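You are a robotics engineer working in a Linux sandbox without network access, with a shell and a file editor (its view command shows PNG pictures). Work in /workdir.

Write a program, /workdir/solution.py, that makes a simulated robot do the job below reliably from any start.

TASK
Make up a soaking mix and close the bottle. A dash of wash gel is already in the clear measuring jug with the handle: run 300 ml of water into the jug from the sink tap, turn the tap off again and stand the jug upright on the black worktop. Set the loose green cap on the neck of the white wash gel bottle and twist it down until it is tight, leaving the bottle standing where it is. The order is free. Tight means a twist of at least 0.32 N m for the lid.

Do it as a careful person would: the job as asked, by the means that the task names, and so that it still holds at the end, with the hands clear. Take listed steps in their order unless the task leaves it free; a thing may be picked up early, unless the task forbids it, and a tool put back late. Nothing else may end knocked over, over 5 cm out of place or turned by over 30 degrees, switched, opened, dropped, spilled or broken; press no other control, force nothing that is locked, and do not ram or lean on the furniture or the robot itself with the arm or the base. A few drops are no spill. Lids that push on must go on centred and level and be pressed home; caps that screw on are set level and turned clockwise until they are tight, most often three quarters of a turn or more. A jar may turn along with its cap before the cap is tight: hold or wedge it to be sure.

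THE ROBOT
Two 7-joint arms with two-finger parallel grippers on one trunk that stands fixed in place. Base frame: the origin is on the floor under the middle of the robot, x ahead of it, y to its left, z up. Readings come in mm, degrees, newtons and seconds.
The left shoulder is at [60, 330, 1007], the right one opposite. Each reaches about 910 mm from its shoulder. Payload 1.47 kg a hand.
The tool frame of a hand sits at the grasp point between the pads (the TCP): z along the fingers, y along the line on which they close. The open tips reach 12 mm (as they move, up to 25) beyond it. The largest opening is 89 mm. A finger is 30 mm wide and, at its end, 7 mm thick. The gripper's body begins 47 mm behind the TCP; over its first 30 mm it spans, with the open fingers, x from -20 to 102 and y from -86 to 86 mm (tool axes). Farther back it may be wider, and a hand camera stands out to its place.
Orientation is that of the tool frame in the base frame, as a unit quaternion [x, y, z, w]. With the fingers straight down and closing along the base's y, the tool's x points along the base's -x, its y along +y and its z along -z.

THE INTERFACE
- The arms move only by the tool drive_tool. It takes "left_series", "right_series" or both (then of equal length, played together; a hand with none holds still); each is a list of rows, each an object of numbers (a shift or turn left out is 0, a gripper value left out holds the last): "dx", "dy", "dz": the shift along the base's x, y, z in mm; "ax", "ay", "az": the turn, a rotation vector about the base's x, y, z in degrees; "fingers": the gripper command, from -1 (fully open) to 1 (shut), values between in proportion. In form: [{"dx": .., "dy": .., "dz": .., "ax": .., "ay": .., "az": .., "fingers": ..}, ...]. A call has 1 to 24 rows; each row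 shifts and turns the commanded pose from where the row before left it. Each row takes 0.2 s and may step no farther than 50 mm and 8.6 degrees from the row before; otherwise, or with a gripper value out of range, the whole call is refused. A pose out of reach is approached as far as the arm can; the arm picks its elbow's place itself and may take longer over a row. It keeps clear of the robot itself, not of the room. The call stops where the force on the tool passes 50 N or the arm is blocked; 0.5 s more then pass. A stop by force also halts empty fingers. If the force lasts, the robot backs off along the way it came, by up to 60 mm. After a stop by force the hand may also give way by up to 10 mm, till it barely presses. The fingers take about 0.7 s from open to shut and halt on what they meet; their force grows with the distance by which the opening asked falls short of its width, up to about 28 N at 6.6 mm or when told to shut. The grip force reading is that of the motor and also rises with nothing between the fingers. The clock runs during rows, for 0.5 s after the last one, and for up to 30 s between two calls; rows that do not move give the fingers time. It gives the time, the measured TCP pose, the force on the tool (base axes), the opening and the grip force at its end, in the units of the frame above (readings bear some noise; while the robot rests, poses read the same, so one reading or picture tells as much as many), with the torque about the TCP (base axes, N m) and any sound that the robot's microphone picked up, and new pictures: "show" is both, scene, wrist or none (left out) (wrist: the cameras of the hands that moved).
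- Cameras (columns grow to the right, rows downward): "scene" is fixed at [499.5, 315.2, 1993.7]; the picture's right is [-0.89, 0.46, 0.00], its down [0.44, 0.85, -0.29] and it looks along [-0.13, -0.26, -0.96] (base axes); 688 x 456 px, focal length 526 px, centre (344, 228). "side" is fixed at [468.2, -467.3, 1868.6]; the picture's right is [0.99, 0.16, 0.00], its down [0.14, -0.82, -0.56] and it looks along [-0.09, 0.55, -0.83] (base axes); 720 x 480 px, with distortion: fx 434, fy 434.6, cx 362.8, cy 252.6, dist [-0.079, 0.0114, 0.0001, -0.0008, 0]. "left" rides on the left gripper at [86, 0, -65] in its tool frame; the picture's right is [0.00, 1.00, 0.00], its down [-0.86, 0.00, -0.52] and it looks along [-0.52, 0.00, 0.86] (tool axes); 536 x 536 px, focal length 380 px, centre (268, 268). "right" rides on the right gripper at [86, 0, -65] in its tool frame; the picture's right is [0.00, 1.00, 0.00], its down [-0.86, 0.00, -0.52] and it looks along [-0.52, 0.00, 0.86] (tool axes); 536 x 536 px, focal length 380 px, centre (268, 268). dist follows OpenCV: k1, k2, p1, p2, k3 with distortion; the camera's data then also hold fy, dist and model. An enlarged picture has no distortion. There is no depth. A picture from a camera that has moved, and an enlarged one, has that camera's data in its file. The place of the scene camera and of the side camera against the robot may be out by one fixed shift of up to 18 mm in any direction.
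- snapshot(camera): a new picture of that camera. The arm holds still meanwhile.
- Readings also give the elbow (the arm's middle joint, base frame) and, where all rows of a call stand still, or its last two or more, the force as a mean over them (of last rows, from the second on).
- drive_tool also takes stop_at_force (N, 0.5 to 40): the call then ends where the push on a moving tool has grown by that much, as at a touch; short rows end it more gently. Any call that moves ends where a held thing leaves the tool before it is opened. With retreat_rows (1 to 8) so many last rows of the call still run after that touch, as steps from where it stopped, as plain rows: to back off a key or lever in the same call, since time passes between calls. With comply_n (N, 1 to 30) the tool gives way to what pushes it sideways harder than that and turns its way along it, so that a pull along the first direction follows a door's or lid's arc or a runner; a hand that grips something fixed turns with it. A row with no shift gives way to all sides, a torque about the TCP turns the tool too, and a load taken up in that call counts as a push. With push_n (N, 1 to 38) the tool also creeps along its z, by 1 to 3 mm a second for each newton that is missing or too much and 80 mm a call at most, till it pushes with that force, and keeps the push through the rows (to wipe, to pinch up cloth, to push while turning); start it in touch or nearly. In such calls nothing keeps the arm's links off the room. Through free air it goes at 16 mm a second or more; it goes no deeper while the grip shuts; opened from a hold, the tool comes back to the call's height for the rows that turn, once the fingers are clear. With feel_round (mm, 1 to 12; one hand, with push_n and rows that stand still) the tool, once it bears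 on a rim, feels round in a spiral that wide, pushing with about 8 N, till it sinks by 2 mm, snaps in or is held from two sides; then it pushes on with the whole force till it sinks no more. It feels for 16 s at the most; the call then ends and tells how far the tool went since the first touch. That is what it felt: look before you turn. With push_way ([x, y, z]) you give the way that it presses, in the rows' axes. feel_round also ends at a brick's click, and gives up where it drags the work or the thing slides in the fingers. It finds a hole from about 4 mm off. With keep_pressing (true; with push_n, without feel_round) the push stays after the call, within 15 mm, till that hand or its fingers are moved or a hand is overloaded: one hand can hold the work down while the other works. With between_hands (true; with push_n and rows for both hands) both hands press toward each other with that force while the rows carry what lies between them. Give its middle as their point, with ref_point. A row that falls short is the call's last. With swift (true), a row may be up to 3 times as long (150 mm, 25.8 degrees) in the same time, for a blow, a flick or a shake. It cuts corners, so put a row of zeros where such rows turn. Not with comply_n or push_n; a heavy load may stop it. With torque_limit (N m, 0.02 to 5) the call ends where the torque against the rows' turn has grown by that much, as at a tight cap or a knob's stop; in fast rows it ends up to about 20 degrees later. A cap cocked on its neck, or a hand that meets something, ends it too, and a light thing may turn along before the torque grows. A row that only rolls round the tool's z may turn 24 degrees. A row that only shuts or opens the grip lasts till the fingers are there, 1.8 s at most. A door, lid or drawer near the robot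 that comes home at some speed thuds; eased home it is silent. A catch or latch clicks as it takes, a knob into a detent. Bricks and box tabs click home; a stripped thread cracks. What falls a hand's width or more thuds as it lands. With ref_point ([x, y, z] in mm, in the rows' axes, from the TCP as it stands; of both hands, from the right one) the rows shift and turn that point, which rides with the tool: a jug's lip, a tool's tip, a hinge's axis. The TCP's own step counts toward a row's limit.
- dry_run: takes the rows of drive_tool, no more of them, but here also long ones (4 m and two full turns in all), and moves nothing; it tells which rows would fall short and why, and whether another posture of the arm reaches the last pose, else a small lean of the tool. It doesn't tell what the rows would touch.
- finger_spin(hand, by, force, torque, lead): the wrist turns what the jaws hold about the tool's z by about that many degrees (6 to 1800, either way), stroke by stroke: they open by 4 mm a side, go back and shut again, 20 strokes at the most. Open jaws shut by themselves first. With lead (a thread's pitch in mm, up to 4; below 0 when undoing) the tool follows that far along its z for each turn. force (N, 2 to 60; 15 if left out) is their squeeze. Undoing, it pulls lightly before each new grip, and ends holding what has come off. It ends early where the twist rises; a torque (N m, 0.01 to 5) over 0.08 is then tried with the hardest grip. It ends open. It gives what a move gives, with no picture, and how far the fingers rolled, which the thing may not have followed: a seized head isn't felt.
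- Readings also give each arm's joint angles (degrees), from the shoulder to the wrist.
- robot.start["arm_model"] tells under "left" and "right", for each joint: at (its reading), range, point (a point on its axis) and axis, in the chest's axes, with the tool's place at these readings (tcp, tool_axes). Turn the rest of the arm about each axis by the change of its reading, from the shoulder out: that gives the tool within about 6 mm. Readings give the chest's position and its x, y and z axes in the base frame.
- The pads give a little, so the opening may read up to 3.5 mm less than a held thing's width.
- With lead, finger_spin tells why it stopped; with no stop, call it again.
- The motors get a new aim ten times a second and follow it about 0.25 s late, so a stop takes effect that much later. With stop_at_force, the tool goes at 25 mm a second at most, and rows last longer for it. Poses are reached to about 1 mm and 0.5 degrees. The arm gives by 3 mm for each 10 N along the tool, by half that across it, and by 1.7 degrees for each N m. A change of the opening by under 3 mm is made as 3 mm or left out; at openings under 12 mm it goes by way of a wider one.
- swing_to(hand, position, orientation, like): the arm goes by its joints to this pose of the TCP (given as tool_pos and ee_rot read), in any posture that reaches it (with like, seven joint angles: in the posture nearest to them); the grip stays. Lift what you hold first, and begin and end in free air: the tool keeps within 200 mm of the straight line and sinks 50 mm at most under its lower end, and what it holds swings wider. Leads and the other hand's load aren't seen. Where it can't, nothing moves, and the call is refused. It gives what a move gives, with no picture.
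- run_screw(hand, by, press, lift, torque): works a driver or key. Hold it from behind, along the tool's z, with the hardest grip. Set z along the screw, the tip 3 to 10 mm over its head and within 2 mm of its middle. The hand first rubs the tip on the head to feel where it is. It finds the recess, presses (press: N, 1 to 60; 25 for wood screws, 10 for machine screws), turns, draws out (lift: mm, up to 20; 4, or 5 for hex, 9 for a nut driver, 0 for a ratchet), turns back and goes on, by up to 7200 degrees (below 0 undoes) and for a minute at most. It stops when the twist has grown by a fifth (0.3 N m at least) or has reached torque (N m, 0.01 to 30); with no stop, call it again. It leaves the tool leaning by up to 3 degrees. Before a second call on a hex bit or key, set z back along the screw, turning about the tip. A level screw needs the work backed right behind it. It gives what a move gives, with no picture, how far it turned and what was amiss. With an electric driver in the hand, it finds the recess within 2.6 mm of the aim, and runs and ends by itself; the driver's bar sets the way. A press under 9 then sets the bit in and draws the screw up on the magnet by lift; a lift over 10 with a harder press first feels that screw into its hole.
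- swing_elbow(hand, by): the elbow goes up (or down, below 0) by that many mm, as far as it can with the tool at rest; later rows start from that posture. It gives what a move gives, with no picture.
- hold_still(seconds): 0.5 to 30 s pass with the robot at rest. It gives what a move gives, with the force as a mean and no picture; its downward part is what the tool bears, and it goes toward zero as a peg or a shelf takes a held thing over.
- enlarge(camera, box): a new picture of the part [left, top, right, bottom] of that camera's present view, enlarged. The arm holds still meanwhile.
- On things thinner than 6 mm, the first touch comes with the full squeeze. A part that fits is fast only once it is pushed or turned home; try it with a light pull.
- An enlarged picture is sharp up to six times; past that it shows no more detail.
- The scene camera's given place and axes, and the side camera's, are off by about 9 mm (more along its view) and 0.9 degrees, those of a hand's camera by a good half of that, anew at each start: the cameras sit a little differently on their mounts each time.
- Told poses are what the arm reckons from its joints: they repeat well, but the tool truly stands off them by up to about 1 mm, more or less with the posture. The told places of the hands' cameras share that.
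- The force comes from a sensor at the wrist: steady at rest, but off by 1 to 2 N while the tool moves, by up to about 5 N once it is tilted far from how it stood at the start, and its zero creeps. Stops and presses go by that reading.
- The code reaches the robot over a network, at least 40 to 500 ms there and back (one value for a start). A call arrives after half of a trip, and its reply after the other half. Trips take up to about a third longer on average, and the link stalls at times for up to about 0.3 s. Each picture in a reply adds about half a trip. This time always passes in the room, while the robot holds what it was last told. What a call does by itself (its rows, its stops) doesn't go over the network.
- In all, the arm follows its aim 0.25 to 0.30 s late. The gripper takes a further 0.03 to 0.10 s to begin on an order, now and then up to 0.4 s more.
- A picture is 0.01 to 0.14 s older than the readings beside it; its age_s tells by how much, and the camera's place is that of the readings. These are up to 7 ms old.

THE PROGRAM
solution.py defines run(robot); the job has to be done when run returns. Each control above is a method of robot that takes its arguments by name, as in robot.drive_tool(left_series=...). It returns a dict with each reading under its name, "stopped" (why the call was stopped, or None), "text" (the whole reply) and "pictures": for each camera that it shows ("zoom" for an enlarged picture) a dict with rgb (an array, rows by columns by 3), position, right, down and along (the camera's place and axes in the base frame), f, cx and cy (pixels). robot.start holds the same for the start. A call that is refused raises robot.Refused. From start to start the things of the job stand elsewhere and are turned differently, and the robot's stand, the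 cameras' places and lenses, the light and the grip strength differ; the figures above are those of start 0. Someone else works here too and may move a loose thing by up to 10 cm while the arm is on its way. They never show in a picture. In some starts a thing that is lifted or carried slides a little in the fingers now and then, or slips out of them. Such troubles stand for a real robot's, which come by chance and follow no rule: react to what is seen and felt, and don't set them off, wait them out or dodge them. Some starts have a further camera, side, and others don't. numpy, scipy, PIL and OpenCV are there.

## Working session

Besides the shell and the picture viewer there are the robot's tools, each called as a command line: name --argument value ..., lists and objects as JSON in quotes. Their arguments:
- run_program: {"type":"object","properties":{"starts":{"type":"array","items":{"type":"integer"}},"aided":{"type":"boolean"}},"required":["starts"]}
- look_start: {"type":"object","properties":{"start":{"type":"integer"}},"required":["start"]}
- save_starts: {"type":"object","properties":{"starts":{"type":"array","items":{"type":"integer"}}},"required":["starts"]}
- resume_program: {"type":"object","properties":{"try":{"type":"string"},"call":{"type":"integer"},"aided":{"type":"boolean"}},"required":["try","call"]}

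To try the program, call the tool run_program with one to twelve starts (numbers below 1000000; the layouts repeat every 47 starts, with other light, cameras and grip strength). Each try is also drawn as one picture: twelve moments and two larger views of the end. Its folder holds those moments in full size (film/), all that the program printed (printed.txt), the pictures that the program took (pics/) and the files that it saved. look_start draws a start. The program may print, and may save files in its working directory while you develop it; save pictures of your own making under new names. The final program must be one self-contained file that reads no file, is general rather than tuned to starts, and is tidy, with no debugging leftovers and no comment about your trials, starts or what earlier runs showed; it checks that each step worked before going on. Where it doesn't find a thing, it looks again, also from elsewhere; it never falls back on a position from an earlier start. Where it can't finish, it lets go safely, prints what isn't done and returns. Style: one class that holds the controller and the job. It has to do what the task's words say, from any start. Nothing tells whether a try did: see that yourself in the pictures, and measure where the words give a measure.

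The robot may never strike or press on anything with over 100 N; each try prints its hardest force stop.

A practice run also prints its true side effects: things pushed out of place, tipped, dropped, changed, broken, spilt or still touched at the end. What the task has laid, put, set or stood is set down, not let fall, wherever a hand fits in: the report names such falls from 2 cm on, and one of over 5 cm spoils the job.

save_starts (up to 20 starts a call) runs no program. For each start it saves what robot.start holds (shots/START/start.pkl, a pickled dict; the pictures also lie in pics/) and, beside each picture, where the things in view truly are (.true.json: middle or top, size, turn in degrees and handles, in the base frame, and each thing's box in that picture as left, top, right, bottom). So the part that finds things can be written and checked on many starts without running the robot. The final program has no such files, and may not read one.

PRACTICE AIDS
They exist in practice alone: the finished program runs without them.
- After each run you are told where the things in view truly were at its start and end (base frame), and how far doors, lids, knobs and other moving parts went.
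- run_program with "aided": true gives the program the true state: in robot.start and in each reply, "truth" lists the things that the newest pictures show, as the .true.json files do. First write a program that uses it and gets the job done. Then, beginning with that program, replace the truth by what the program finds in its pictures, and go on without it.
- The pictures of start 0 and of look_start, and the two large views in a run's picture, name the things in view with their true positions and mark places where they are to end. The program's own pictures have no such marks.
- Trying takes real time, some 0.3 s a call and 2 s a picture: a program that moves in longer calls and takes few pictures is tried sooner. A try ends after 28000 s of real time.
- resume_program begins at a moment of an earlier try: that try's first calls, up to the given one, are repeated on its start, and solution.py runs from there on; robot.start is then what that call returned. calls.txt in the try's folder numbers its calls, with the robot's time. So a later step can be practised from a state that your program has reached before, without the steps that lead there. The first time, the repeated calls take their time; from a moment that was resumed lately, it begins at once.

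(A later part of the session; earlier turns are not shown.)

```bash
cd /workdir; for s in 508 476 506 471; do echo == $s $(grep -c "blocked" runs/049_start$s/log.txt); awk '/>> tighten_pressed/{c++} c>=1' runs/049_start$s/log.txt | grep -E "wrench|<< palm|<< plan_palm|locate|run_cap" | awk '/wrench/{gsub(/ +/," ");sub(/ wrench/,"");printf "%s;",$0;next}{print "\n"substr($0,1,160)}' | grep -v '^$'; done; ls -la --time-style=full-iso runs/049_*/printed.txt
```

```text
== 508 0
>> run_cap_down
 -0.016 [-0.06 0.31 0.26]; -0.021 [-0.11 0.26 0.34]; -0.011 [-0.21 0.13 0.31]; -0.039 [-0.24 0.35 0.29]; -0.008 [-0.04 0.1 0.37]; -0.013 [-0.12 0.09 0.28];
<< run_cap_down False cpu 0.3 water 298.7
<< plan_palm (50.031830701121685, 42, 84) cpu 2.9 water 298.7
     locate capped bottle [786.9 433.9   0. ] 0.90
 -0.016 [-0.19 0.09 0.38]; -0.006 [1. 0.3 7.4]; 0.030 [ 1.6 0.9 17.9]; 0.010 [ 2.4 1.9 29.6]; -0.031 [ 2.6 1.4 30.8]; -0.025 [ 2.5 1.8 30.7]; -0.041 [ 2.5 0.9 30.6]; 0.024 [ 1.5 0.3 30.4]; 0.009 [-1.7 0.1 29.9]; 0.023 [-1.4 0.3 28.9]; 0.013 [ 1.5 0.9 29.1]; 0.146 [-3.2 0.4 28.5]; 0.036 [-0.4 0.7 28.7]; 0.158 [ 1.9 0.7 28.3]; 0.121 [ 3.3 1.3 29.2]; -0.005 [-0.19 0.28 0.51];
<< palm_stroke [np.float64(0.24486655883996447), np.float64(0.2661931945854401), np.float64(0.19941616732 cpu 0.1 water 298.7
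<< plan_palm (50.146711994112934, 42, 84) cpu 3.1 water 298.7
     locate capped bottle [787.6 435.7   0. ] 0.90
 -0.020 [-0.2 0.31 0.36]; 0.008 [1.1 0.2 6.4]; 0.016 [ 1.9 1.1 17.3]; 0.018 [ 2.5 1.2 27.6]; -0.006 [ 2.8 1.4 30.7]; -0.015 [ 2.5 1.4 30.8]; 0.103 [ 2.7 0.4 30.6]; 0.204 [-3.5 1.1 29.6]; 0.089 [-1.9 1.3 29.4]; 0.186 [-0.2 1.3 29.1]; 0.095 [ 2.4 1.8 28.4]; -0.000 [-0.15 0.01 0.42];
<< palm_stroke [np.float64(0.3182744268429498), np.float64(0.29501073900459257)] cpu 0.1 water 298.7
<< plan_palm (50.27152547505649, 42, 84) cpu 3.0 water 298.7
     locate capped bottle [787.9 436.4   0. ] 0.90
 -0.018 [-0.21 0.13 0.27]; 0.002 [1. 0.6 6.6]; 0.005 [ 2.1 0.3 17.2]; 0.006 [ 2.8 1.2 28.7]; -0.015 [ 3.1 1.5 30.3]; -0.036 [ 3. 1.4 30.1]; -0.019 [ 2.7 1.2 30.2]; -0.018 [ 2.6 0.4 30.1]; 0.273 [-1.3 1.6 29.8]; 0.127 [ 1. 2.9 29.3]; 0.108 [-1.1 1.8 28.4]; 0.131 [ 0.3 2.2 28.7]; -0.003 [-0.08 0.19 0.49];
<< palm_stroke [np.float64(0.42628554232531524), np.float64(0.20456498184881014), np.float64(0.2146271108 cpu 0.1 water 298.7
     locate capped bottle [788.2 438.2   0. ] 0.95
 0.000 [-0.22 0.21 0.23];
     locate capped bottle [787.9 437.8   0. ] 0.87
== 476 0
>> run_cap_down
 0.010 [-0.06 -0.25 -0.13]; 0.016 [-0.17 -0.4 -0.36]; 0.020 [-0.01 -0.22 -0.26];
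<< run_cap_down False cpu 0.2 water 300.7
<< plan_palm (49.60951012799624, 22, 84) cpu 1.1 water 300.7
     locate capped bottle [703.  421.4   0. ] 0.80
 0.020 [-0.06 -0.26 -0.43]; 0.012 [ 0.9 -0.2 5.7]; 0.023 [ 2.1 -0.1 18.9]; 0.025 [ 3.1 0.3 32.6]; 0.041 [-0.5 -1.4 36.6]; 0.055 [ 1. -1.6 36. ]; 0.057 [ 0.7 -0.3 35.3]; 0.054 [ 0.1 -1.1 35.2]; 0.033 [-0.5 -1. 34.2]; 0.029 [ 0.8 -0.7 33.7]; 0.149 [-3.1 -0.7 33.2]; 0.107 [-1. -0.2 32.7]; 0.274 [ 0. -1. 33.5]; 0.275 [ 0.1 -1. 33.3]; 0.262 [ 0.4 -1.2 33.6]; -0.005 [-0.31 -0.33 -0.31];
<< palm_stroke [np.float64(0.3748618941614335), np.float64(0.37848012134649955), np.float64(0.35773301809 cpu 0.1 water 300.7
     locate capped bottle [703.5 419.8   0. ] 0.76
== 506 0
>> run_cap_down
 0.036 [ 0.46 -0.4 0.64]; 0.033 [ 0.22 -0.61 0.56]; 0.051 [ 0.37 -0.73 0.4 ]; 0.049 [ 0.27 -0.69 0.36];
<< run_cap_down False cpu 0.2 water 297.9
<< plan_palm (26.34973090426163, 22, 49) cpu 1.4 water 297.9
     locate capped bottle [727.8 352.9   0. ] 0.69
 0.015 [ 0.36 -0.56 0.5 ]; 0.009 [ 1.6 -0.5 7.3]; 0.014 [ 3.5 -1. 21.4]; 0.023 [ 4.3 -1.6 34.7]; 0.003 [ 4.7 -1.1 37.2]; 0.026 [ 4. -0.7 38.2]; 0.039 [-0.3 -1.1 38.1]; 0.067 [-0.4 -1.4 37.9]; 0.067 [ 3.4 -0.8 37.4]; 0.054 [-2.6 -1.3 37. ]; 0.033 [ 0.9 -0.3 36.7]; 0.059 [-0.3 -0.9 36.8]; 0.044 [ 0.2 -1.3 36.3]; 0.179 [ 1.9 -0.9 36.3]; 0.261 [-2.2 -1.4 35.1]; 0.282 [ 2.8 -0.5 35.7]; 0.006 [ 0.36 -0.69 0.34];
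<< palm_stroke [np.float64(0.2192115040700357), np.float64(0.3344344471656269), np.float64(0.356095840087 cpu 0.1 water 297.9
<< plan_palm (26.483837087557493, 22, 49) cpu 1.3 water 297.9
     locate capped bottle [728.3 353.1   0. ] 0.70
 0.019 [ 0.29 -0.77 0.55]; 0.039 [ 1.6 -0.8 7.3]; 0.022 [ 3. -0.9 19.3]; 0.017 [ 4.3 -0.4 32.9]; 0.012 [ 4.5 -1.1 35.5]; 0.029 [ 0.8 -1.8 35.3]; 0.321 [-1.5 0.6 35.1]; 0.346 [-0.4 -0.8 35.1]; 0.342 [ 0.2 -0.2 35. ]; 0.029 [ 0.46 -0.72 0.28];
<< palm_stroke [np.float64(0.3854646996457152), np.float64(0.41838439775333797), np.float64(0.41319908863 cpu 0.1 water 297.9
     locate capped bottle [726.9 354.6   0. ] 0.87
 0.014 [ 0.55 -0.56 0.28];
     locate capped bottle [729.2 354.7   0. ] 0.56
== 471 0
>> run_cap_down
 0.010 [ 0.37 -0.64 -0.4 ]; 0.000 [ 0.3 -0.42 -0.28]; 0.000 [ 0.23 -0.49 -0.4 ];
<< run_cap_down False cpu 0.2 water 299.4
<< plan_palm (57.52469814239547, 12, 84) cpu 0.0 water 299.4
     locate capped bottle [589.1 481.8   0. ] 0.75
 -0.005 [ 0.24 -0.72 -0.15]; 0.028 [-0.1 -0.9 7.4]; 0.043 [-1.1 -1.5 22.8]; 0.047 [-3.6 -2.5 38.3]; 0.016 [-1. -1.1 40.7]; 0.043 [-1.3 -1.4 40. ]; 0.012 [ 4.5 1.5 39.1]; 0.019 [ 0.6 -0.4 39.6]; 0.050 [-0.8 -1.4 38.9]; 0.094 [ 0.2 -1.3 38.7]; 0.218 [ 0.7 -0.5 39. ]; 0.327 [ 0.8 -1.3 38.3]; 0.379 [-0.9 -1.2 38.3]; 0.001 [ 0.36 -0.68 -0.53];
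<< palm_stroke [np.float64(0.25272809692376114), np.float64(0.3857110536561933), np.float64(0.44754488711 cpu 0.1 water 299.4
     locate capped bottle [589.4 480.7   0. ] 0.73
-rw-r--r-- 1 agent agent  54 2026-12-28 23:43:48.808747619 +0000 runs/049_start471/printed.txt
-rw-r--r-- 1 agent agent  54 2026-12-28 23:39:02.579144364 +0000 runs/049_start476/printed.txt
-rw-r--r-- 1 agent agent  54 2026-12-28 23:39:40.839181116 +0000 runs/049_start482/printed.txt
-rw-r--r-- 1 agent agent  54 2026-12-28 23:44:57.299373568 +0000 runs/049_start506/printed.txt
-rw-r--r-- 1 agent agent  54 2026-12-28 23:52:46.444742788 +0000 runs/049_start508/printed.txt
-rw-r--r-- 1 agent agent 152 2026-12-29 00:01:05.951870660 +0000 runs/049_start516/printed.txt
```

View /workdir/runs/049_start508/film.png

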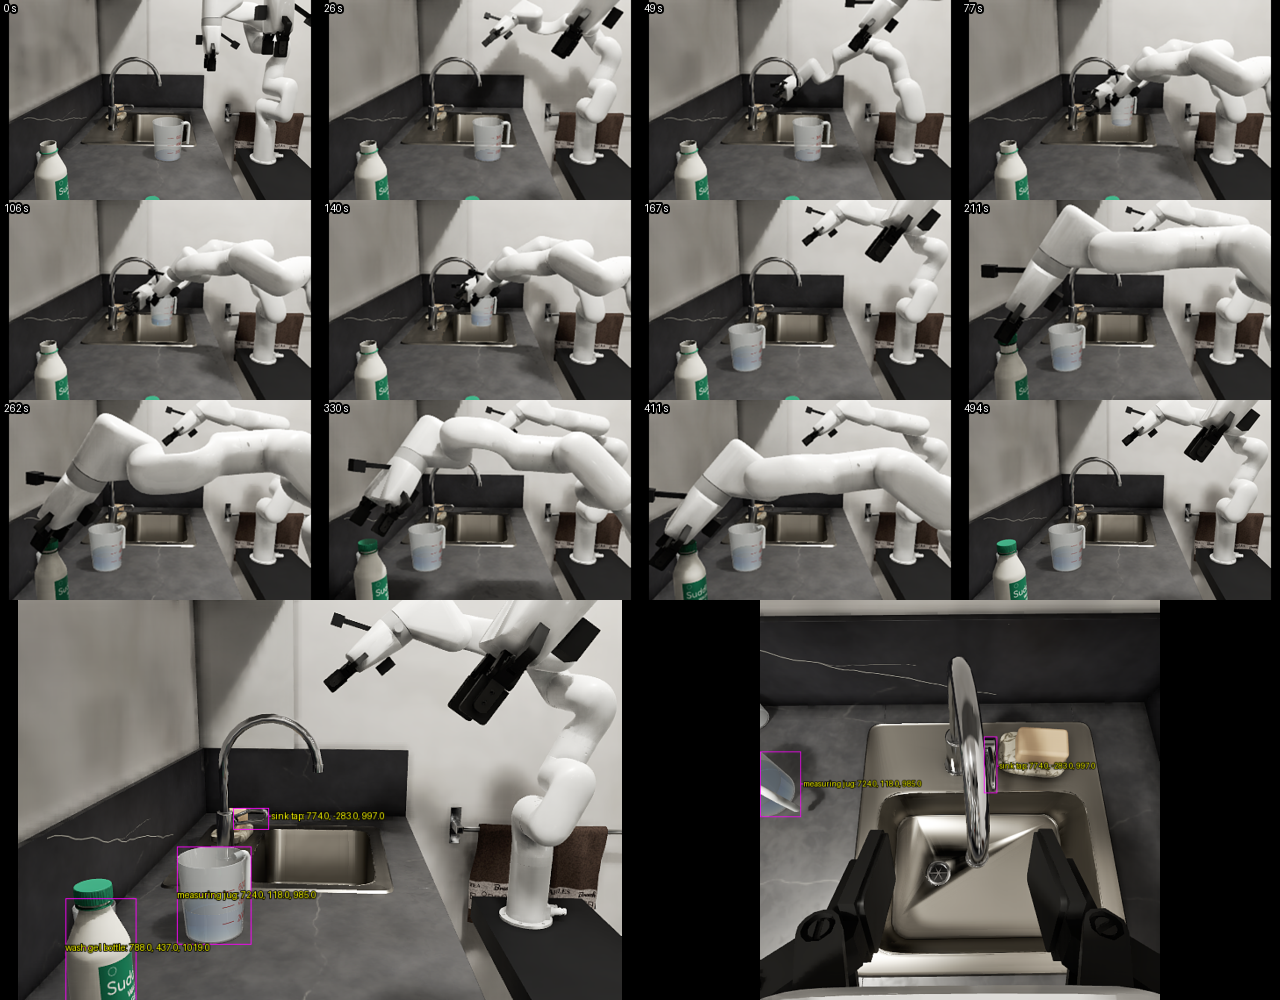

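```bash
cd /workdir && cat mk.sh && ./mk.sh && wc solution.py && awk 'length>120' solution.py | wc -l && python -m pyflakes solution.py 2>&1 | head; grep -n -i -E "open\(|pickle|truth|save|debug|start [0-9]|trial|layout" solution.py | head -20
```

```text
#!/bin/bash
cd /workdir
cat src/[a-z]_*.py "$@" > solution.py && python3 -m py_compile solution.py
 1338  8679 70055 solution.py
0
python3.13: No module named pyflakes
```

```bash
cd /workdir && sed -n 1,420p solution.py
```

```text
"""Runs 300 ml of tap water into the measuring jug and screws the cap onto the wash gel bottle.

Lengths are in mm, angles in degrees, forces in N and torques in N m. A pose is a pair (place, axes).
"""
import contextlib
import itertools

import cv2
import numpy as np
from scipy.spatial.transform import Rotation

LEFT, RIGHT = "left", "right"
JUG, BOTTLE, CAPPED, CAP, CUP, TAP = "jug", "bottle", "capped bottle", "cap", "cup", "tap"
UP = np.array([0.0, 0.0, 1.0])

# The job.
WATER, WATER_TOLERANCE, WATER_WEIGHT = 300.0, 8.0, 0.00981
LEVER_LIFT, LEVER_PRESS, FOAM_TIME = 11.0, 4.0, 4.0
TIGHT = 0.32
ATTEMPTS = 8
CARRY_HEIGHT, EASY_REACH = 32.0, 740.0

# The grip on the jug's rim: the hand's tilt under the spout and its tilts to fetch the jug, and the openings that go
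# over the rim and hold it.
FILLING_TILT, JUG_TILTS, JUG_APPROACH, JUG_WIDTHS = 40, (40, 50, 60), 33, (3, 18)

# Capping: tilts of the hand, and the openings that go round the cap, hold it and let go of it. A bottle that only the
# worktop holds gets a part of the thread's three quarters of a turn from the fingers, and the rest from the palm, with
# the first tilt and stroke that the arm has room for.
CAP_TILTS, CAP_APPROACH, CAP_WIDTHS, CAP_RELEASE = (0, 15, 25, 35, 45), 58, (34, 42), 52
FREE_TURN, PALM_PUSH, PALM_STEP = 225.0, 45.5, 7.0
PALM_STROKES = [*itertools.product((12, 22, 32, 42), (84, 49)), (42, 28), (52, 28)]

# Where the cap passes from hand to hand, and the roll of the left and the right hand there.
HANDOVER, HANDOVER_ROLLS = np.array([470.0, 80.0, 1310.0]), (-45, -45)

# The robot: the widest opening, how far the arm gives for each newton and how far it may give at rest, and in the
# tool frame the place of the force sensor and a hand camera's place and axes (right, down, along).
ROW_TIME, OPEN, GIVE, MOST_GIVE = 0.2, 88.8, 0.85, 32.0
SENSOR_PLACE = np.array([0.0, 0.0, -165.0])
CAMERA_PLACE = np.array([86.0, 0.0, -65.0])
CAMERA_AXES = np.array([[0.0, 1.0, 0.0], [-0.856, 0.0, -0.517], [-0.517, 0.0, 0.856]]).T

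# The arm: the least bend of the elbow in a plan and in a move, the wrist's place behind and beside the TCP and its
# easy reach, and balls that cover forearm and elbow (from the wrist: along the forearm's axis, as a share of the way
# to the elbow, outward along the wrist's axis and along the elbow's, and the radius).
PLANNED_BEND, LEAST_BEND = 42.0, 28.0
WRIST_BEHIND, WRIST_BESIDE, WRIST_REACH = 247.0, 76.0, 628.0
FOREARM = np.array([(along, 0, 0, 0, 50) for along in range(0, 343, 57)]
                   + [(along, 0, 50, 0, 50) for along in (0, 60, 120)]
                   + [(0, 1, 0, 0, 60), (0, 1, 0, 82, 54), (275, 0, 0, 82, 54)])

# In the tool frame: the middle of the palm's edge, and the edges of an open finger that the hand's camera sees.
PALM_EDGE = np.array([-19.0, 0.0, -47.0])
FINGER_EDGES = np.array([((-14.7, 44.4, -22), (-14.7, 44.4, 7)), ((-9, 44.5, 11.4), (10, 44.5, 11.4)),
                         ((14, 47, 11.9), (14, 50.5, 11.9)), ((15, 51.7, 9), (15, 51.7, 1)),
                         ((15, 52.25, -3.5), (15, 52.7, -14))])

# The least heights of the ways between two poses.
DETOURS = (0, 1200, 1290, 1380)

# Where the hand cameras look from (eye, target and facing), in rounds; a later round is for what is still missing.
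SINK_VIEWS = [[((470, -260, 1430), (600, -230, 920), 0), ((560, -400, 1420), (690, -240, 920), 15)],
              [((430, -150, 1430), (640, -260, 920), 0), ((430, -420, 1430), (620, -300, 920), 25)]]
WORKTOP_VIEWS = [[((420, 380, 1420), (450, 390, 920), 0), ((580, 390, 1390), (630, 400, 920), 0),
                  ((580, 130, 1390), (630, 100, 920), -20), ((420, 110, 1420), (450, 80, 920), -20)],
                 [((360, 0, 1420), (370, -30, 920), -20), ((600, 70, 1380), (840, -10, 920), -20),
                  ((620, 290, 1380), (850, 290, 920), 0), ((590, 500, 1380), (790, 560, 920), 20),
                  ((510, 580, 1400), (580, 650, 920), 20), ((360, 520, 1420), (380, 560, 920), 10),
                  ((350, 260, 1420), (360, 260, 920), 0)]]
PARKING = {LEFT: WORKTOP_VIEWS[0][0], RIGHT: ((550, -230, 1430), (720, -230, 920), 0)}

# The share of a thing's outline that makes a sighting sure. Nothing else looks like the jug, so less will do for that.
SURE_SHARE, JUG_SHARE = 0.6, 0.42

# The loose things: radii, and heights above the floor as they stand on the worktop.
WORKTOP = 920.0
JUG_RADIUS, JUG_TOP, JUG_SLOPE, GEL_LEVEL = 52.5, 1050.0, 0.061, 925.0
JUG_HANDLE = [((55, 0, 1030), (90, 0, 1030), 8), ((90, 0, 1030), (90, 0, 955), 8)]
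BOTTLE_RADIUS, BOTTLE_SHOULDER, COLLAR_RADIUS, COLLAR_TOP = 33.0, 1050.0, 18.0, 1100.0
MOUTH_RADIUS, NECK_RADIUS, NECK_TOP, CAPPED_TOP = 14.6, 15.4, 1118.0, 1123.0
CAP_RADIUS, CAP_HEIGHT, CAP_OVERLAP = 19.0, 16.0, 9.5
CUP_RADIUS, CUP_TOP = 30.0, 990.0

# The sink unit in its own frame: the origin is on the floor under the tap, and x points to the back wall.
SINK_TOP, SINK, BASIN = 922.0, (-367, 99, -282, 184), (-335, -61, -245, 147)
SPOUT = (-217, -22, 1124)
LEVER_PIVOT, LEVER_GRIP = (0, -59, 992), (-69, -59, 1008)
LEVER_GRIP_AXES = Rotation.from_euler("yx", (30, -120), degrees=True).as_matrix()
TAP_BEND = [(-108.5 * (1 - np.cos(a)), -11 * (1 - np.cos(a)), 1130 + 104 * np.sin(a)) for a in np.linspace(0, np.pi, 7)]
TAP_RODS = [((0, 0, 920), (0, 0, 1030), 22), ((0, 0, 1030), TAP_BEND[0], 12), ((0, 0, 992), (0, -52, 992), 20),
            ((0, -59, 1000), (-83, -59, 1008), 12)] + [(a, b, 12) for a, b in zip(TAP_BEND, TAP_BEND[1:])]
SOAP_DISH, SOAP_RADIUS = (20, -155, 990), 62.0
WORKTOP_FRONT, BACK_WALL, SIDE_WALL, SHELF_FRONT, SHELF_BOTTOM = -460.0, 142.0, -394.0, -131.0, 1560.0
STANDS = {LEFT: [(x, y, 0) for x in range(-340, 1, 40) for y in range(360, 881, 40)],
          RIGHT: [(x, y, 0) for x in range(-380, -139, 40) for y in range(250, 451, 40)]}


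def unit(v):
    v = np.asarray(v, float)
    return v / np.maximum(np.linalg.norm(v, axis=-1, keepdims=True), 1e-9)


def heading(angle):
    """The level unit vector (or vectors) at this azimuth."""
    a = np.radians(angle)
    return np.stack([np.cos(a), np.sin(a), np.zeros_like(a)], -1)


def azimuth(v):
    return float(np.degrees(np.arctan2(v[1], v[0])))


def wrap(angle):
    return (angle + 180) % 360 - 180


def turn(vector):
    """The rotation matrix of a rotation vector."""
    return cv2.Rodrigues(np.radians(np.asarray(vector, float)))[0]


def turn_between(start, end):
    """The rotation vector that takes one orientation to another."""
    return Rotation.from_matrix(end @ start.T).as_rotvec(degrees=True)


def placed(points, place):
    """Points of a thing's own frame in the base frame; the place is x, y and the turn about the vertical."""
    return np.asarray(points, float) @ turn(UP * place[2]).T + (place[0], place[1], 0)


def pose_of(place):
    return np.r_[place[:2], 0.0], turn(UP * place[2])


def shifted(pose, by):
    return pose[0] + by, pose[1]


def backed(pose, by):
    """The pose drawn back along its fingers."""
    return shifted(pose, -by * pose[1][:, 2])


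def swivelled(pose, centre, rotation):
    """The pose after a turn about a point."""
    return centre + turn(rotation) @ (pose[0] - centre), turn(rotation) @ pose[1]


def leaning(facing, tilt):
    """A tool that points down with its camera on the side `facing`, its tips swung that way by `tilt`."""
    return turn(UP * facing) @ turn((0, -tilt, 0)) @ np.diag([1.0, -1.0, -1.0])


def looking(eye, target, facing):
    """The tool pose that has its camera at `eye`, aimed at `target`, with the picture's top toward `facing`."""
    along = unit(np.subtract(target, eye))
    down = unit(along * (along @ heading(facing)) - heading(facing))
    axes = np.array([np.cross(down, along), down, along]).T @ CAMERA_AXES.T
    return np.asarray(eye, float) - axes @ CAMERA_PLACE, axes


def glide(start, end, long_way=False, step=35.0, swivel=7.0):
    """The poses on the straight way to another pose; a turn about the vertical keeps a held thing level."""
    (p0, a0), (p1, a1) = start, end
    twist = wrap(2 * azimuth(Rotation.from_matrix(a1 @ a0.T).as_quat()[:1:-1]))
    swing = turn_between(a0, turn(-UP * twist) @ a1)
    if long_way:
        twist -= np.copysign(360.0, twist)
    n = int(max(np.linalg.norm(p1 - p0) / step, np.hypot(np.linalg.norm(swing), twist) / swivel)) + 1
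    return [(p0 + (p1 - p0) * t, turn(UP * twist * t) @ turn(swing * t) @ a0) for t in np.arange(1, n + 1) / n]


def rows_apart(start, end):
    """The distance between two poses, in the longest steps that a row may take with some margin."""
    return max(np.linalg.norm(end[0] - start[0]) / 44, np.linalg.norm(turn_between(start[1], end[1])) / 8)


def thinned(poses):
    """The way from the first pose through the others, in steps that are neither too long nor needlessly short."""
    way = poses[:1]
    for pose, following in zip(poses[1:], poses[2:] + [None]):
        if following is None or rows_apart(way[-1], following) > 1:
            way += [pose] if rows_apart(way[-1], pose) <= 1 else glide(way[-1], pose)
    return way[1:]


def tip_depth(gap):
    """How far the finger tips reach past the TCP at this opening."""
    return np.sqrt(55.0 ** 2 - (gap / 2 - 9) ** 2) - 30.2


def hand_balls(gap):
    """Balls (x, y, z, radius) in the tool frame that cover the hand at this opening."""
    tip = tip_depth(gap)
    balls = [(93, 0, -82, 22), (62, 0, -106, 13), (-38, 0, -102, 25), (0, 0, -70, 28), (0, 0, -170, 52),
             (0, 0, -215, 46), (0, 0, -252, 46)]
    for side in (-1, 1):
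        for x in (-10, 10):
            balls.append((x, side * (gap / 2 + 3.5), tip - 6, 6))
            balls += [(x, side * (gap / 2 + 6.5), tip - back, 7.5) for back in (19, 31, 43)]
        balls += [(0, side * (gap / 2 + 12), tip - 56, 15), (0, side * (42 + 0.38 * gap), -46 - 0.25 * gap, 13),
                  (0, side * 30, -70, 29), (0, side * 26, -100, 34), (0, side * 20, -128, 40)]
    return np.array(balls, float)


def surface_radius(level):
    """The radius of the liquid's surface where it has this height in the standing jug."""
    return JUG_RADIUS - (JUG_TOP - level) * JUG_SLOPE


def water_at(level):
    """The ml of water that raise the surface from the gel's level to this one."""
    return np.pi * (surface_radius(level) ** 3 - surface_radius(GEL_LEVEL) ** 3) / (3000 * JUG_SLOPE)


def level_of(water):
    levels = np.arange(WORKTOP, JUG_TOP)
    return np.interp(water, water_at(levels), levels)


def jug_balls(place, grip):
    """Balls in the tool frame that cover the jug standing at `place` in a hand at the pose `grip`."""
    points = [heading(a) * (32 + z / 14) + UP * (WORKTOP + z) for a in range(0, 360, 45) for z in (15, 48, 82, 115)]
    points += [(85, 0, z) for z in (960, 985, 1010, 1030)]
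    return np.c_[(placed(points, place) - grip[0]) @ grip[1], np.full(len(points), 15.0)]


# ---- Seeing. An outline is an array of points with their tangents, running anticlockwise as the camera sees it.
# A mark is an outline with the layer of the picture that shows it, and how it shows there.

def circle(radius, height, n=48):
    angles = np.arange(n) * 360 / n
    return np.c_[heading(angles) * radius + UP * height, heading(angles + 90)]


def segments(ends, spacing):
    parts = []
    for start, end in np.array(ends, float):
        points = np.linspace(start, end, int(np.linalg.norm(end - start) / spacing) + 2)
        parts.append(np.c_[points, np.broadcast_to(unit(end - start), points.shape)])
    return np.concatenate(parts)


def rectangle(front, back, right, left, height, corner):
    """The straight parts of a level rectangle with round corners."""
    corners = np.array([(front, right, height), (back, right, height), (back, left, height), (front, left, height)])
    sides = zip(corners, np.roll(corners, -1, 0))
    return segments([(a + corner * unit(b - a), b - corner * unit(b - a)) for a, b in sides], 30)


def moved(outline, pose):
    return np.c_[outline[:, :3] @ pose[1].T + pose[0], outline[:, 3:] @ pose[1].T]


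def bright_line(inside, middle, outside):
    return middle - np.maximum(inside, outside)


def more_inside(inside, _, outside):
    return inside - outside


def less_inside(inside, _, outside):
    return outside - inside


def develop(rgb):
    """The layers of a picture: its brightness, red part and greenness, and the level of light they are judged by."""
    rgb = cv2.GaussianBlur(np.float32(rgb), (0, 0), 0.6)
    grey = rgb.mean(2)
    red, green, blue = np.moveaxis(rgb / np.median((rgb + 1) / (grey[..., None] + 1), (0, 1)), 2, 0)
    return dict(grey=grey, red=red, green=green - (red + blue) / 2, level=cv2.GaussianBlur(grey, (0, 0), 3) + 15)


def sample(view, layer, points):
    """A layer's values where a two-dimensional array of points appears in the view; NaN outside the picture."""
    x, y, depth = np.moveaxis(np.float32((points - view["eye"]) @ view["axes"]), -1, 0)
    scale = np.where(depth > 1, view["f"] / np.maximum(depth, 1), np.float32(1e4))
    return cv2.remap(view[layer], x * scale + (view["cx"] - 0.5), y * scale + (view["cy"] - 0.5), cv2.INTER_LINEAR,
                     borderMode=cv2.BORDER_CONSTANT, borderValue=np.nan)


def find_edges(view, outline, layer, shows, reach):
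    """For each point of an outline: the way across it, the size of a pixel there, and how many pixels off and how
    clear (0 to 1) the best edge within reach is."""
    points, tangents = outline[:, :3], outline[:, 3:]
    rays = points - view["eye"]
    across, pixel = unit(np.cross(rays, tangents)), rays @ view["axes"][:, 2] / view["f"]
    width = int(6 + 5 / pixel.mean()) if shows is bright_line else 5
    offsets = np.arange(-4 * reach - width, 4 * reach + width + 1) / 4
    grid = points[:, None] + np.einsum("n,m,nk->nmk", pixel, offsets, across)
    along = (tangents * pixel[:, None])[:, None]
    profiles = np.mean([sample(view, layer, grid + k * along) for k in (-1.5, 0, 1.5)], 0)
    response = np.nan_to_num(shows(profiles[:, :-2 * width], profiles[:, width:-width], profiles[:, 2 * width:]))
    level = np.nan_to_num(sample(view, "level", points[:, None])[:, 0], nan=np.inf)
    best = response.argmax(1)
    clear = np.tanh(np.maximum(response.max(1), 0) / level * 6) * (best > 0) * (best < 8 * reach)
    return across, pixel, offsets[width:-width][best], clear


def align(view, marks, pose, freedom, reaches):
    """Fits marks, given in a frame at `pose`, to the view. The frame may shift along and turn about its own axes by
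    about `freedom`. Returns its pose and the share of the marks that is seen there."""
    spread, change, fitted = np.r_[freedom, 0.7], np.zeros(7), pose
    for reach in reaches:
        rows, misses, clears = [], [], []
        for outline, layer, shows in marks:
            across, pixel, miss, clear = find_edges(view, moved(outline, fitted), layer, shows, reach)
            across = across @ fitted[1] / pixel[:, None]
            rows.append(np.c_[across, np.radians(np.cross(outline[:, :3], across)), np.ones(len(pixel))])
            misses.append(miss)
            clears.append(clear)
        rows, clears = np.concatenate(rows), np.concatenate(clears)
        misses = np.concatenate(misses) + rows[:, :6] @ change[:6]
        for tolerance in np.geomspace(reach, 0.3 + reach / 8, 6):
            weights = clears / (1 + ((misses - rows @ change) / tolerance) ** 2) ** 2
            weighted = (rows * spread).T * weights / (0.3 + tolerance)
            change = spread * np.linalg.solve(weighted @ (rows * spread) + np.eye(7), weighted @ misses)
        fitted = pose[0] + pose[1] @ change[:3], pose[1] @ turn(change[3:6])
    return fitted, np.mean(clears * (np.abs(misses - rows @ change) < 1.5))


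def marks_of(name, eye=None):
    """How a thing shows from above, in its own frame. Given the eye's place there, only the most exact marks."""
    if name == TAP:
        return [(rectangle(*BASIN, SINK_TOP, 45), "grey", less_inside),
                (rectangle(*SINK, SINK_TOP, 20), "grey", more_inside)]
    if name == JUG:
        return [(circle(JUG_RADIUS + 1, JUG_TOP - 1), "grey", bright_line)]
    if name == CUP:
        return [(circle(CUP_RADIUS, CUP_TOP - 1), "grey", bright_line)]
    if name == BOTTLE:
        mouth = circle(MOUTH_RADIUS, NECK_TOP), "grey", less_inside
        if eye is None:
            return [mouth, (circle(COLLAR_RADIUS, COLLAR_TOP), "green", bright_line)]
        return [mouth, (circle(NECK_RADIUS, NECK_TOP), "grey", bright_line)]
    top = WORKTOP + CAP_HEIGHT if name == CAP else CAPPED_TOP
    outline = circle(CAP_RADIUS - 0.5, top)
    if eye is not None:
        outline[np.sum((eye - outline[:, :3])[:, :2] * outline[:, :2], 1) > 0, 2] -= CAP_HEIGHT - 0.5
    return [(outline, "green", more_inside)]


def search(view, marks, centre, reach, step):
    """The place within reach of a centre where these level marks show best, and how well (0 to 1)."""
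    size, scores = 2 * int(reach / step) + 1, []
    for outline, layer, shows in marks:
        outline = outline[::max(len(outline) // 24, 1)]
        outward = np.cross(outline[:, 3:], UP)[:, :2] * 2.2
        cells = np.rint([outline[:, :2] / step + k * outward for k in (-1, 0, 1)]).astype(int)
        margin = np.abs(cells).max()
        line = (np.arange(size + 2 * margin) - size // 2 - margin) * step
        grid = np.stack(np.broadcast_arrays(centre[0] + line[:, None], centre[1] + line, outline[0, 2]), -1)
        plan, gain = sample(view, layer, grid), 5 / sample(view, "level", grid)
        score = np.zeros((size, size), np.float32)
        for three in np.moveaxis(cells + margin, 1, 0):
            windows = [np.s_[i:i + size, j:j + size] for i, j in three]
            score += np.fmin(np.fmax(shows(*(plan[w] for w in windows)) * gain[windows[1]], 0), 1)
        scores.append(score / len(outline))
    score = cv2.GaussianBlur(np.prod(scores, 0) ** (1 / len(scores)), (3, 3), 0.6)
    best = np.unravel_index(score.argmax(), score.shape)
    return centre[:2] + (np.array(best) - size // 2) * step, float(score[best])


def locate(view, name, near=None):
    """The place of a standing thing in this view, anywhere or near a place, and the share of it that is seen."""
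    marks, along = marks_of(name), view["axes"][:, 2]
    drop = view["eye"][2] - marks[0][0][0, 2]
    centre, reach = (view["eye"] - along * drop / along[2], 0.75 * drop) if near is None else (near, 40)
    spot, score = search(view, marks, centre, reach, max(drop / 230, 0.8))
    spot = np.r_[spot, 0.0]
    (spot, axes), share = align(view, marks_of(name, view["eye"] - spot), pose_of(spot),
                                (4, 4, 0, 0, 0, 2 * (name == TAP)), (8, 5, 3))
    return np.r_[spot[:2], azimuth(axes[:, 0])], min(share, 2.5 * score)


def handle_azimuth(views, place):
    """The side of the jug on which its handle shows as a bright bar."""
    angles, score = np.arange(0, 360, 2.0), 0.0
    bar = segments([rod[:2] for rod in JUG_HANDLE], 7)[1:]
    outlines = np.array([moved(bar, pose_of((*place[:2], angle))) for angle in angles])
    for view in views:
        points = outlines[..., :3]
        across = unit(np.cross(points - view["eye"], outlines[..., 3:])) * 11
        response = bright_line(*(sample(view, "grey", points + k * across) for k in (-1, 0, 1)))
        score += np.nansum(np.tanh(2 * response / sample(view, "level", points)), 1)
    return angles[np.argmax(score + np.roll(score, 1) + np.roll(score, -1))]


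class SoakingMix:
    """The controller of both arms, and the job. A step that goes wrong raises RuntimeError."""

    def __init__(self, robot):
        self.robot = robot
        self.state = robot.start
        chest, chest_axes = np.array(self.state["chest position"]), np.array(self.state["chest axes"])
        self.arms = {hand: dict(at=np.array(m["at"]), limits=np.array(m["range"]).T,
                                points=chest + np.array(m["point"]) @ chest_axes,
                                axes=unit(np.array(m["axis"]) @ chest_axes),
                                tcp=chest + np.array(m["tcp"]) @ chest_axes,
                                tool=(np.array(m["tool_axes"]) @ chest_axes).T)
                     for hand, m in robot.start["arm_model"].items()}
        self.mounts = {}        # of each hand's camera: its pose in the tool frame
        self.places = {}        # of each standing thing: x, y and its turn
        self.ways_out = {}      # of each hand that is at a thing: the opening and the shift (tool axes) that free it
        self.held = None        # what is carried: its name, where it stood, and the pose that took it
        self.carrier = LEFT     # the hand that carries it
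        self.water = 0.0
        self.tare = 0.0         # the weight, in ml of water, that the left hand would bear with no water in the jug
        self.level_bias = 0.0   # how much too high the levels are seen in the held jug
        self.tap_is_shut = True
        self.barred = []        # places of the right wrist from which the hand did not get to the bottle
        self.cap_is_on = False
        self.cap_turn = 0.0     # how far the fingers have turned the cap since it was set on
        self.tightness = 0.0

    # ---- Readings and plain moves
```

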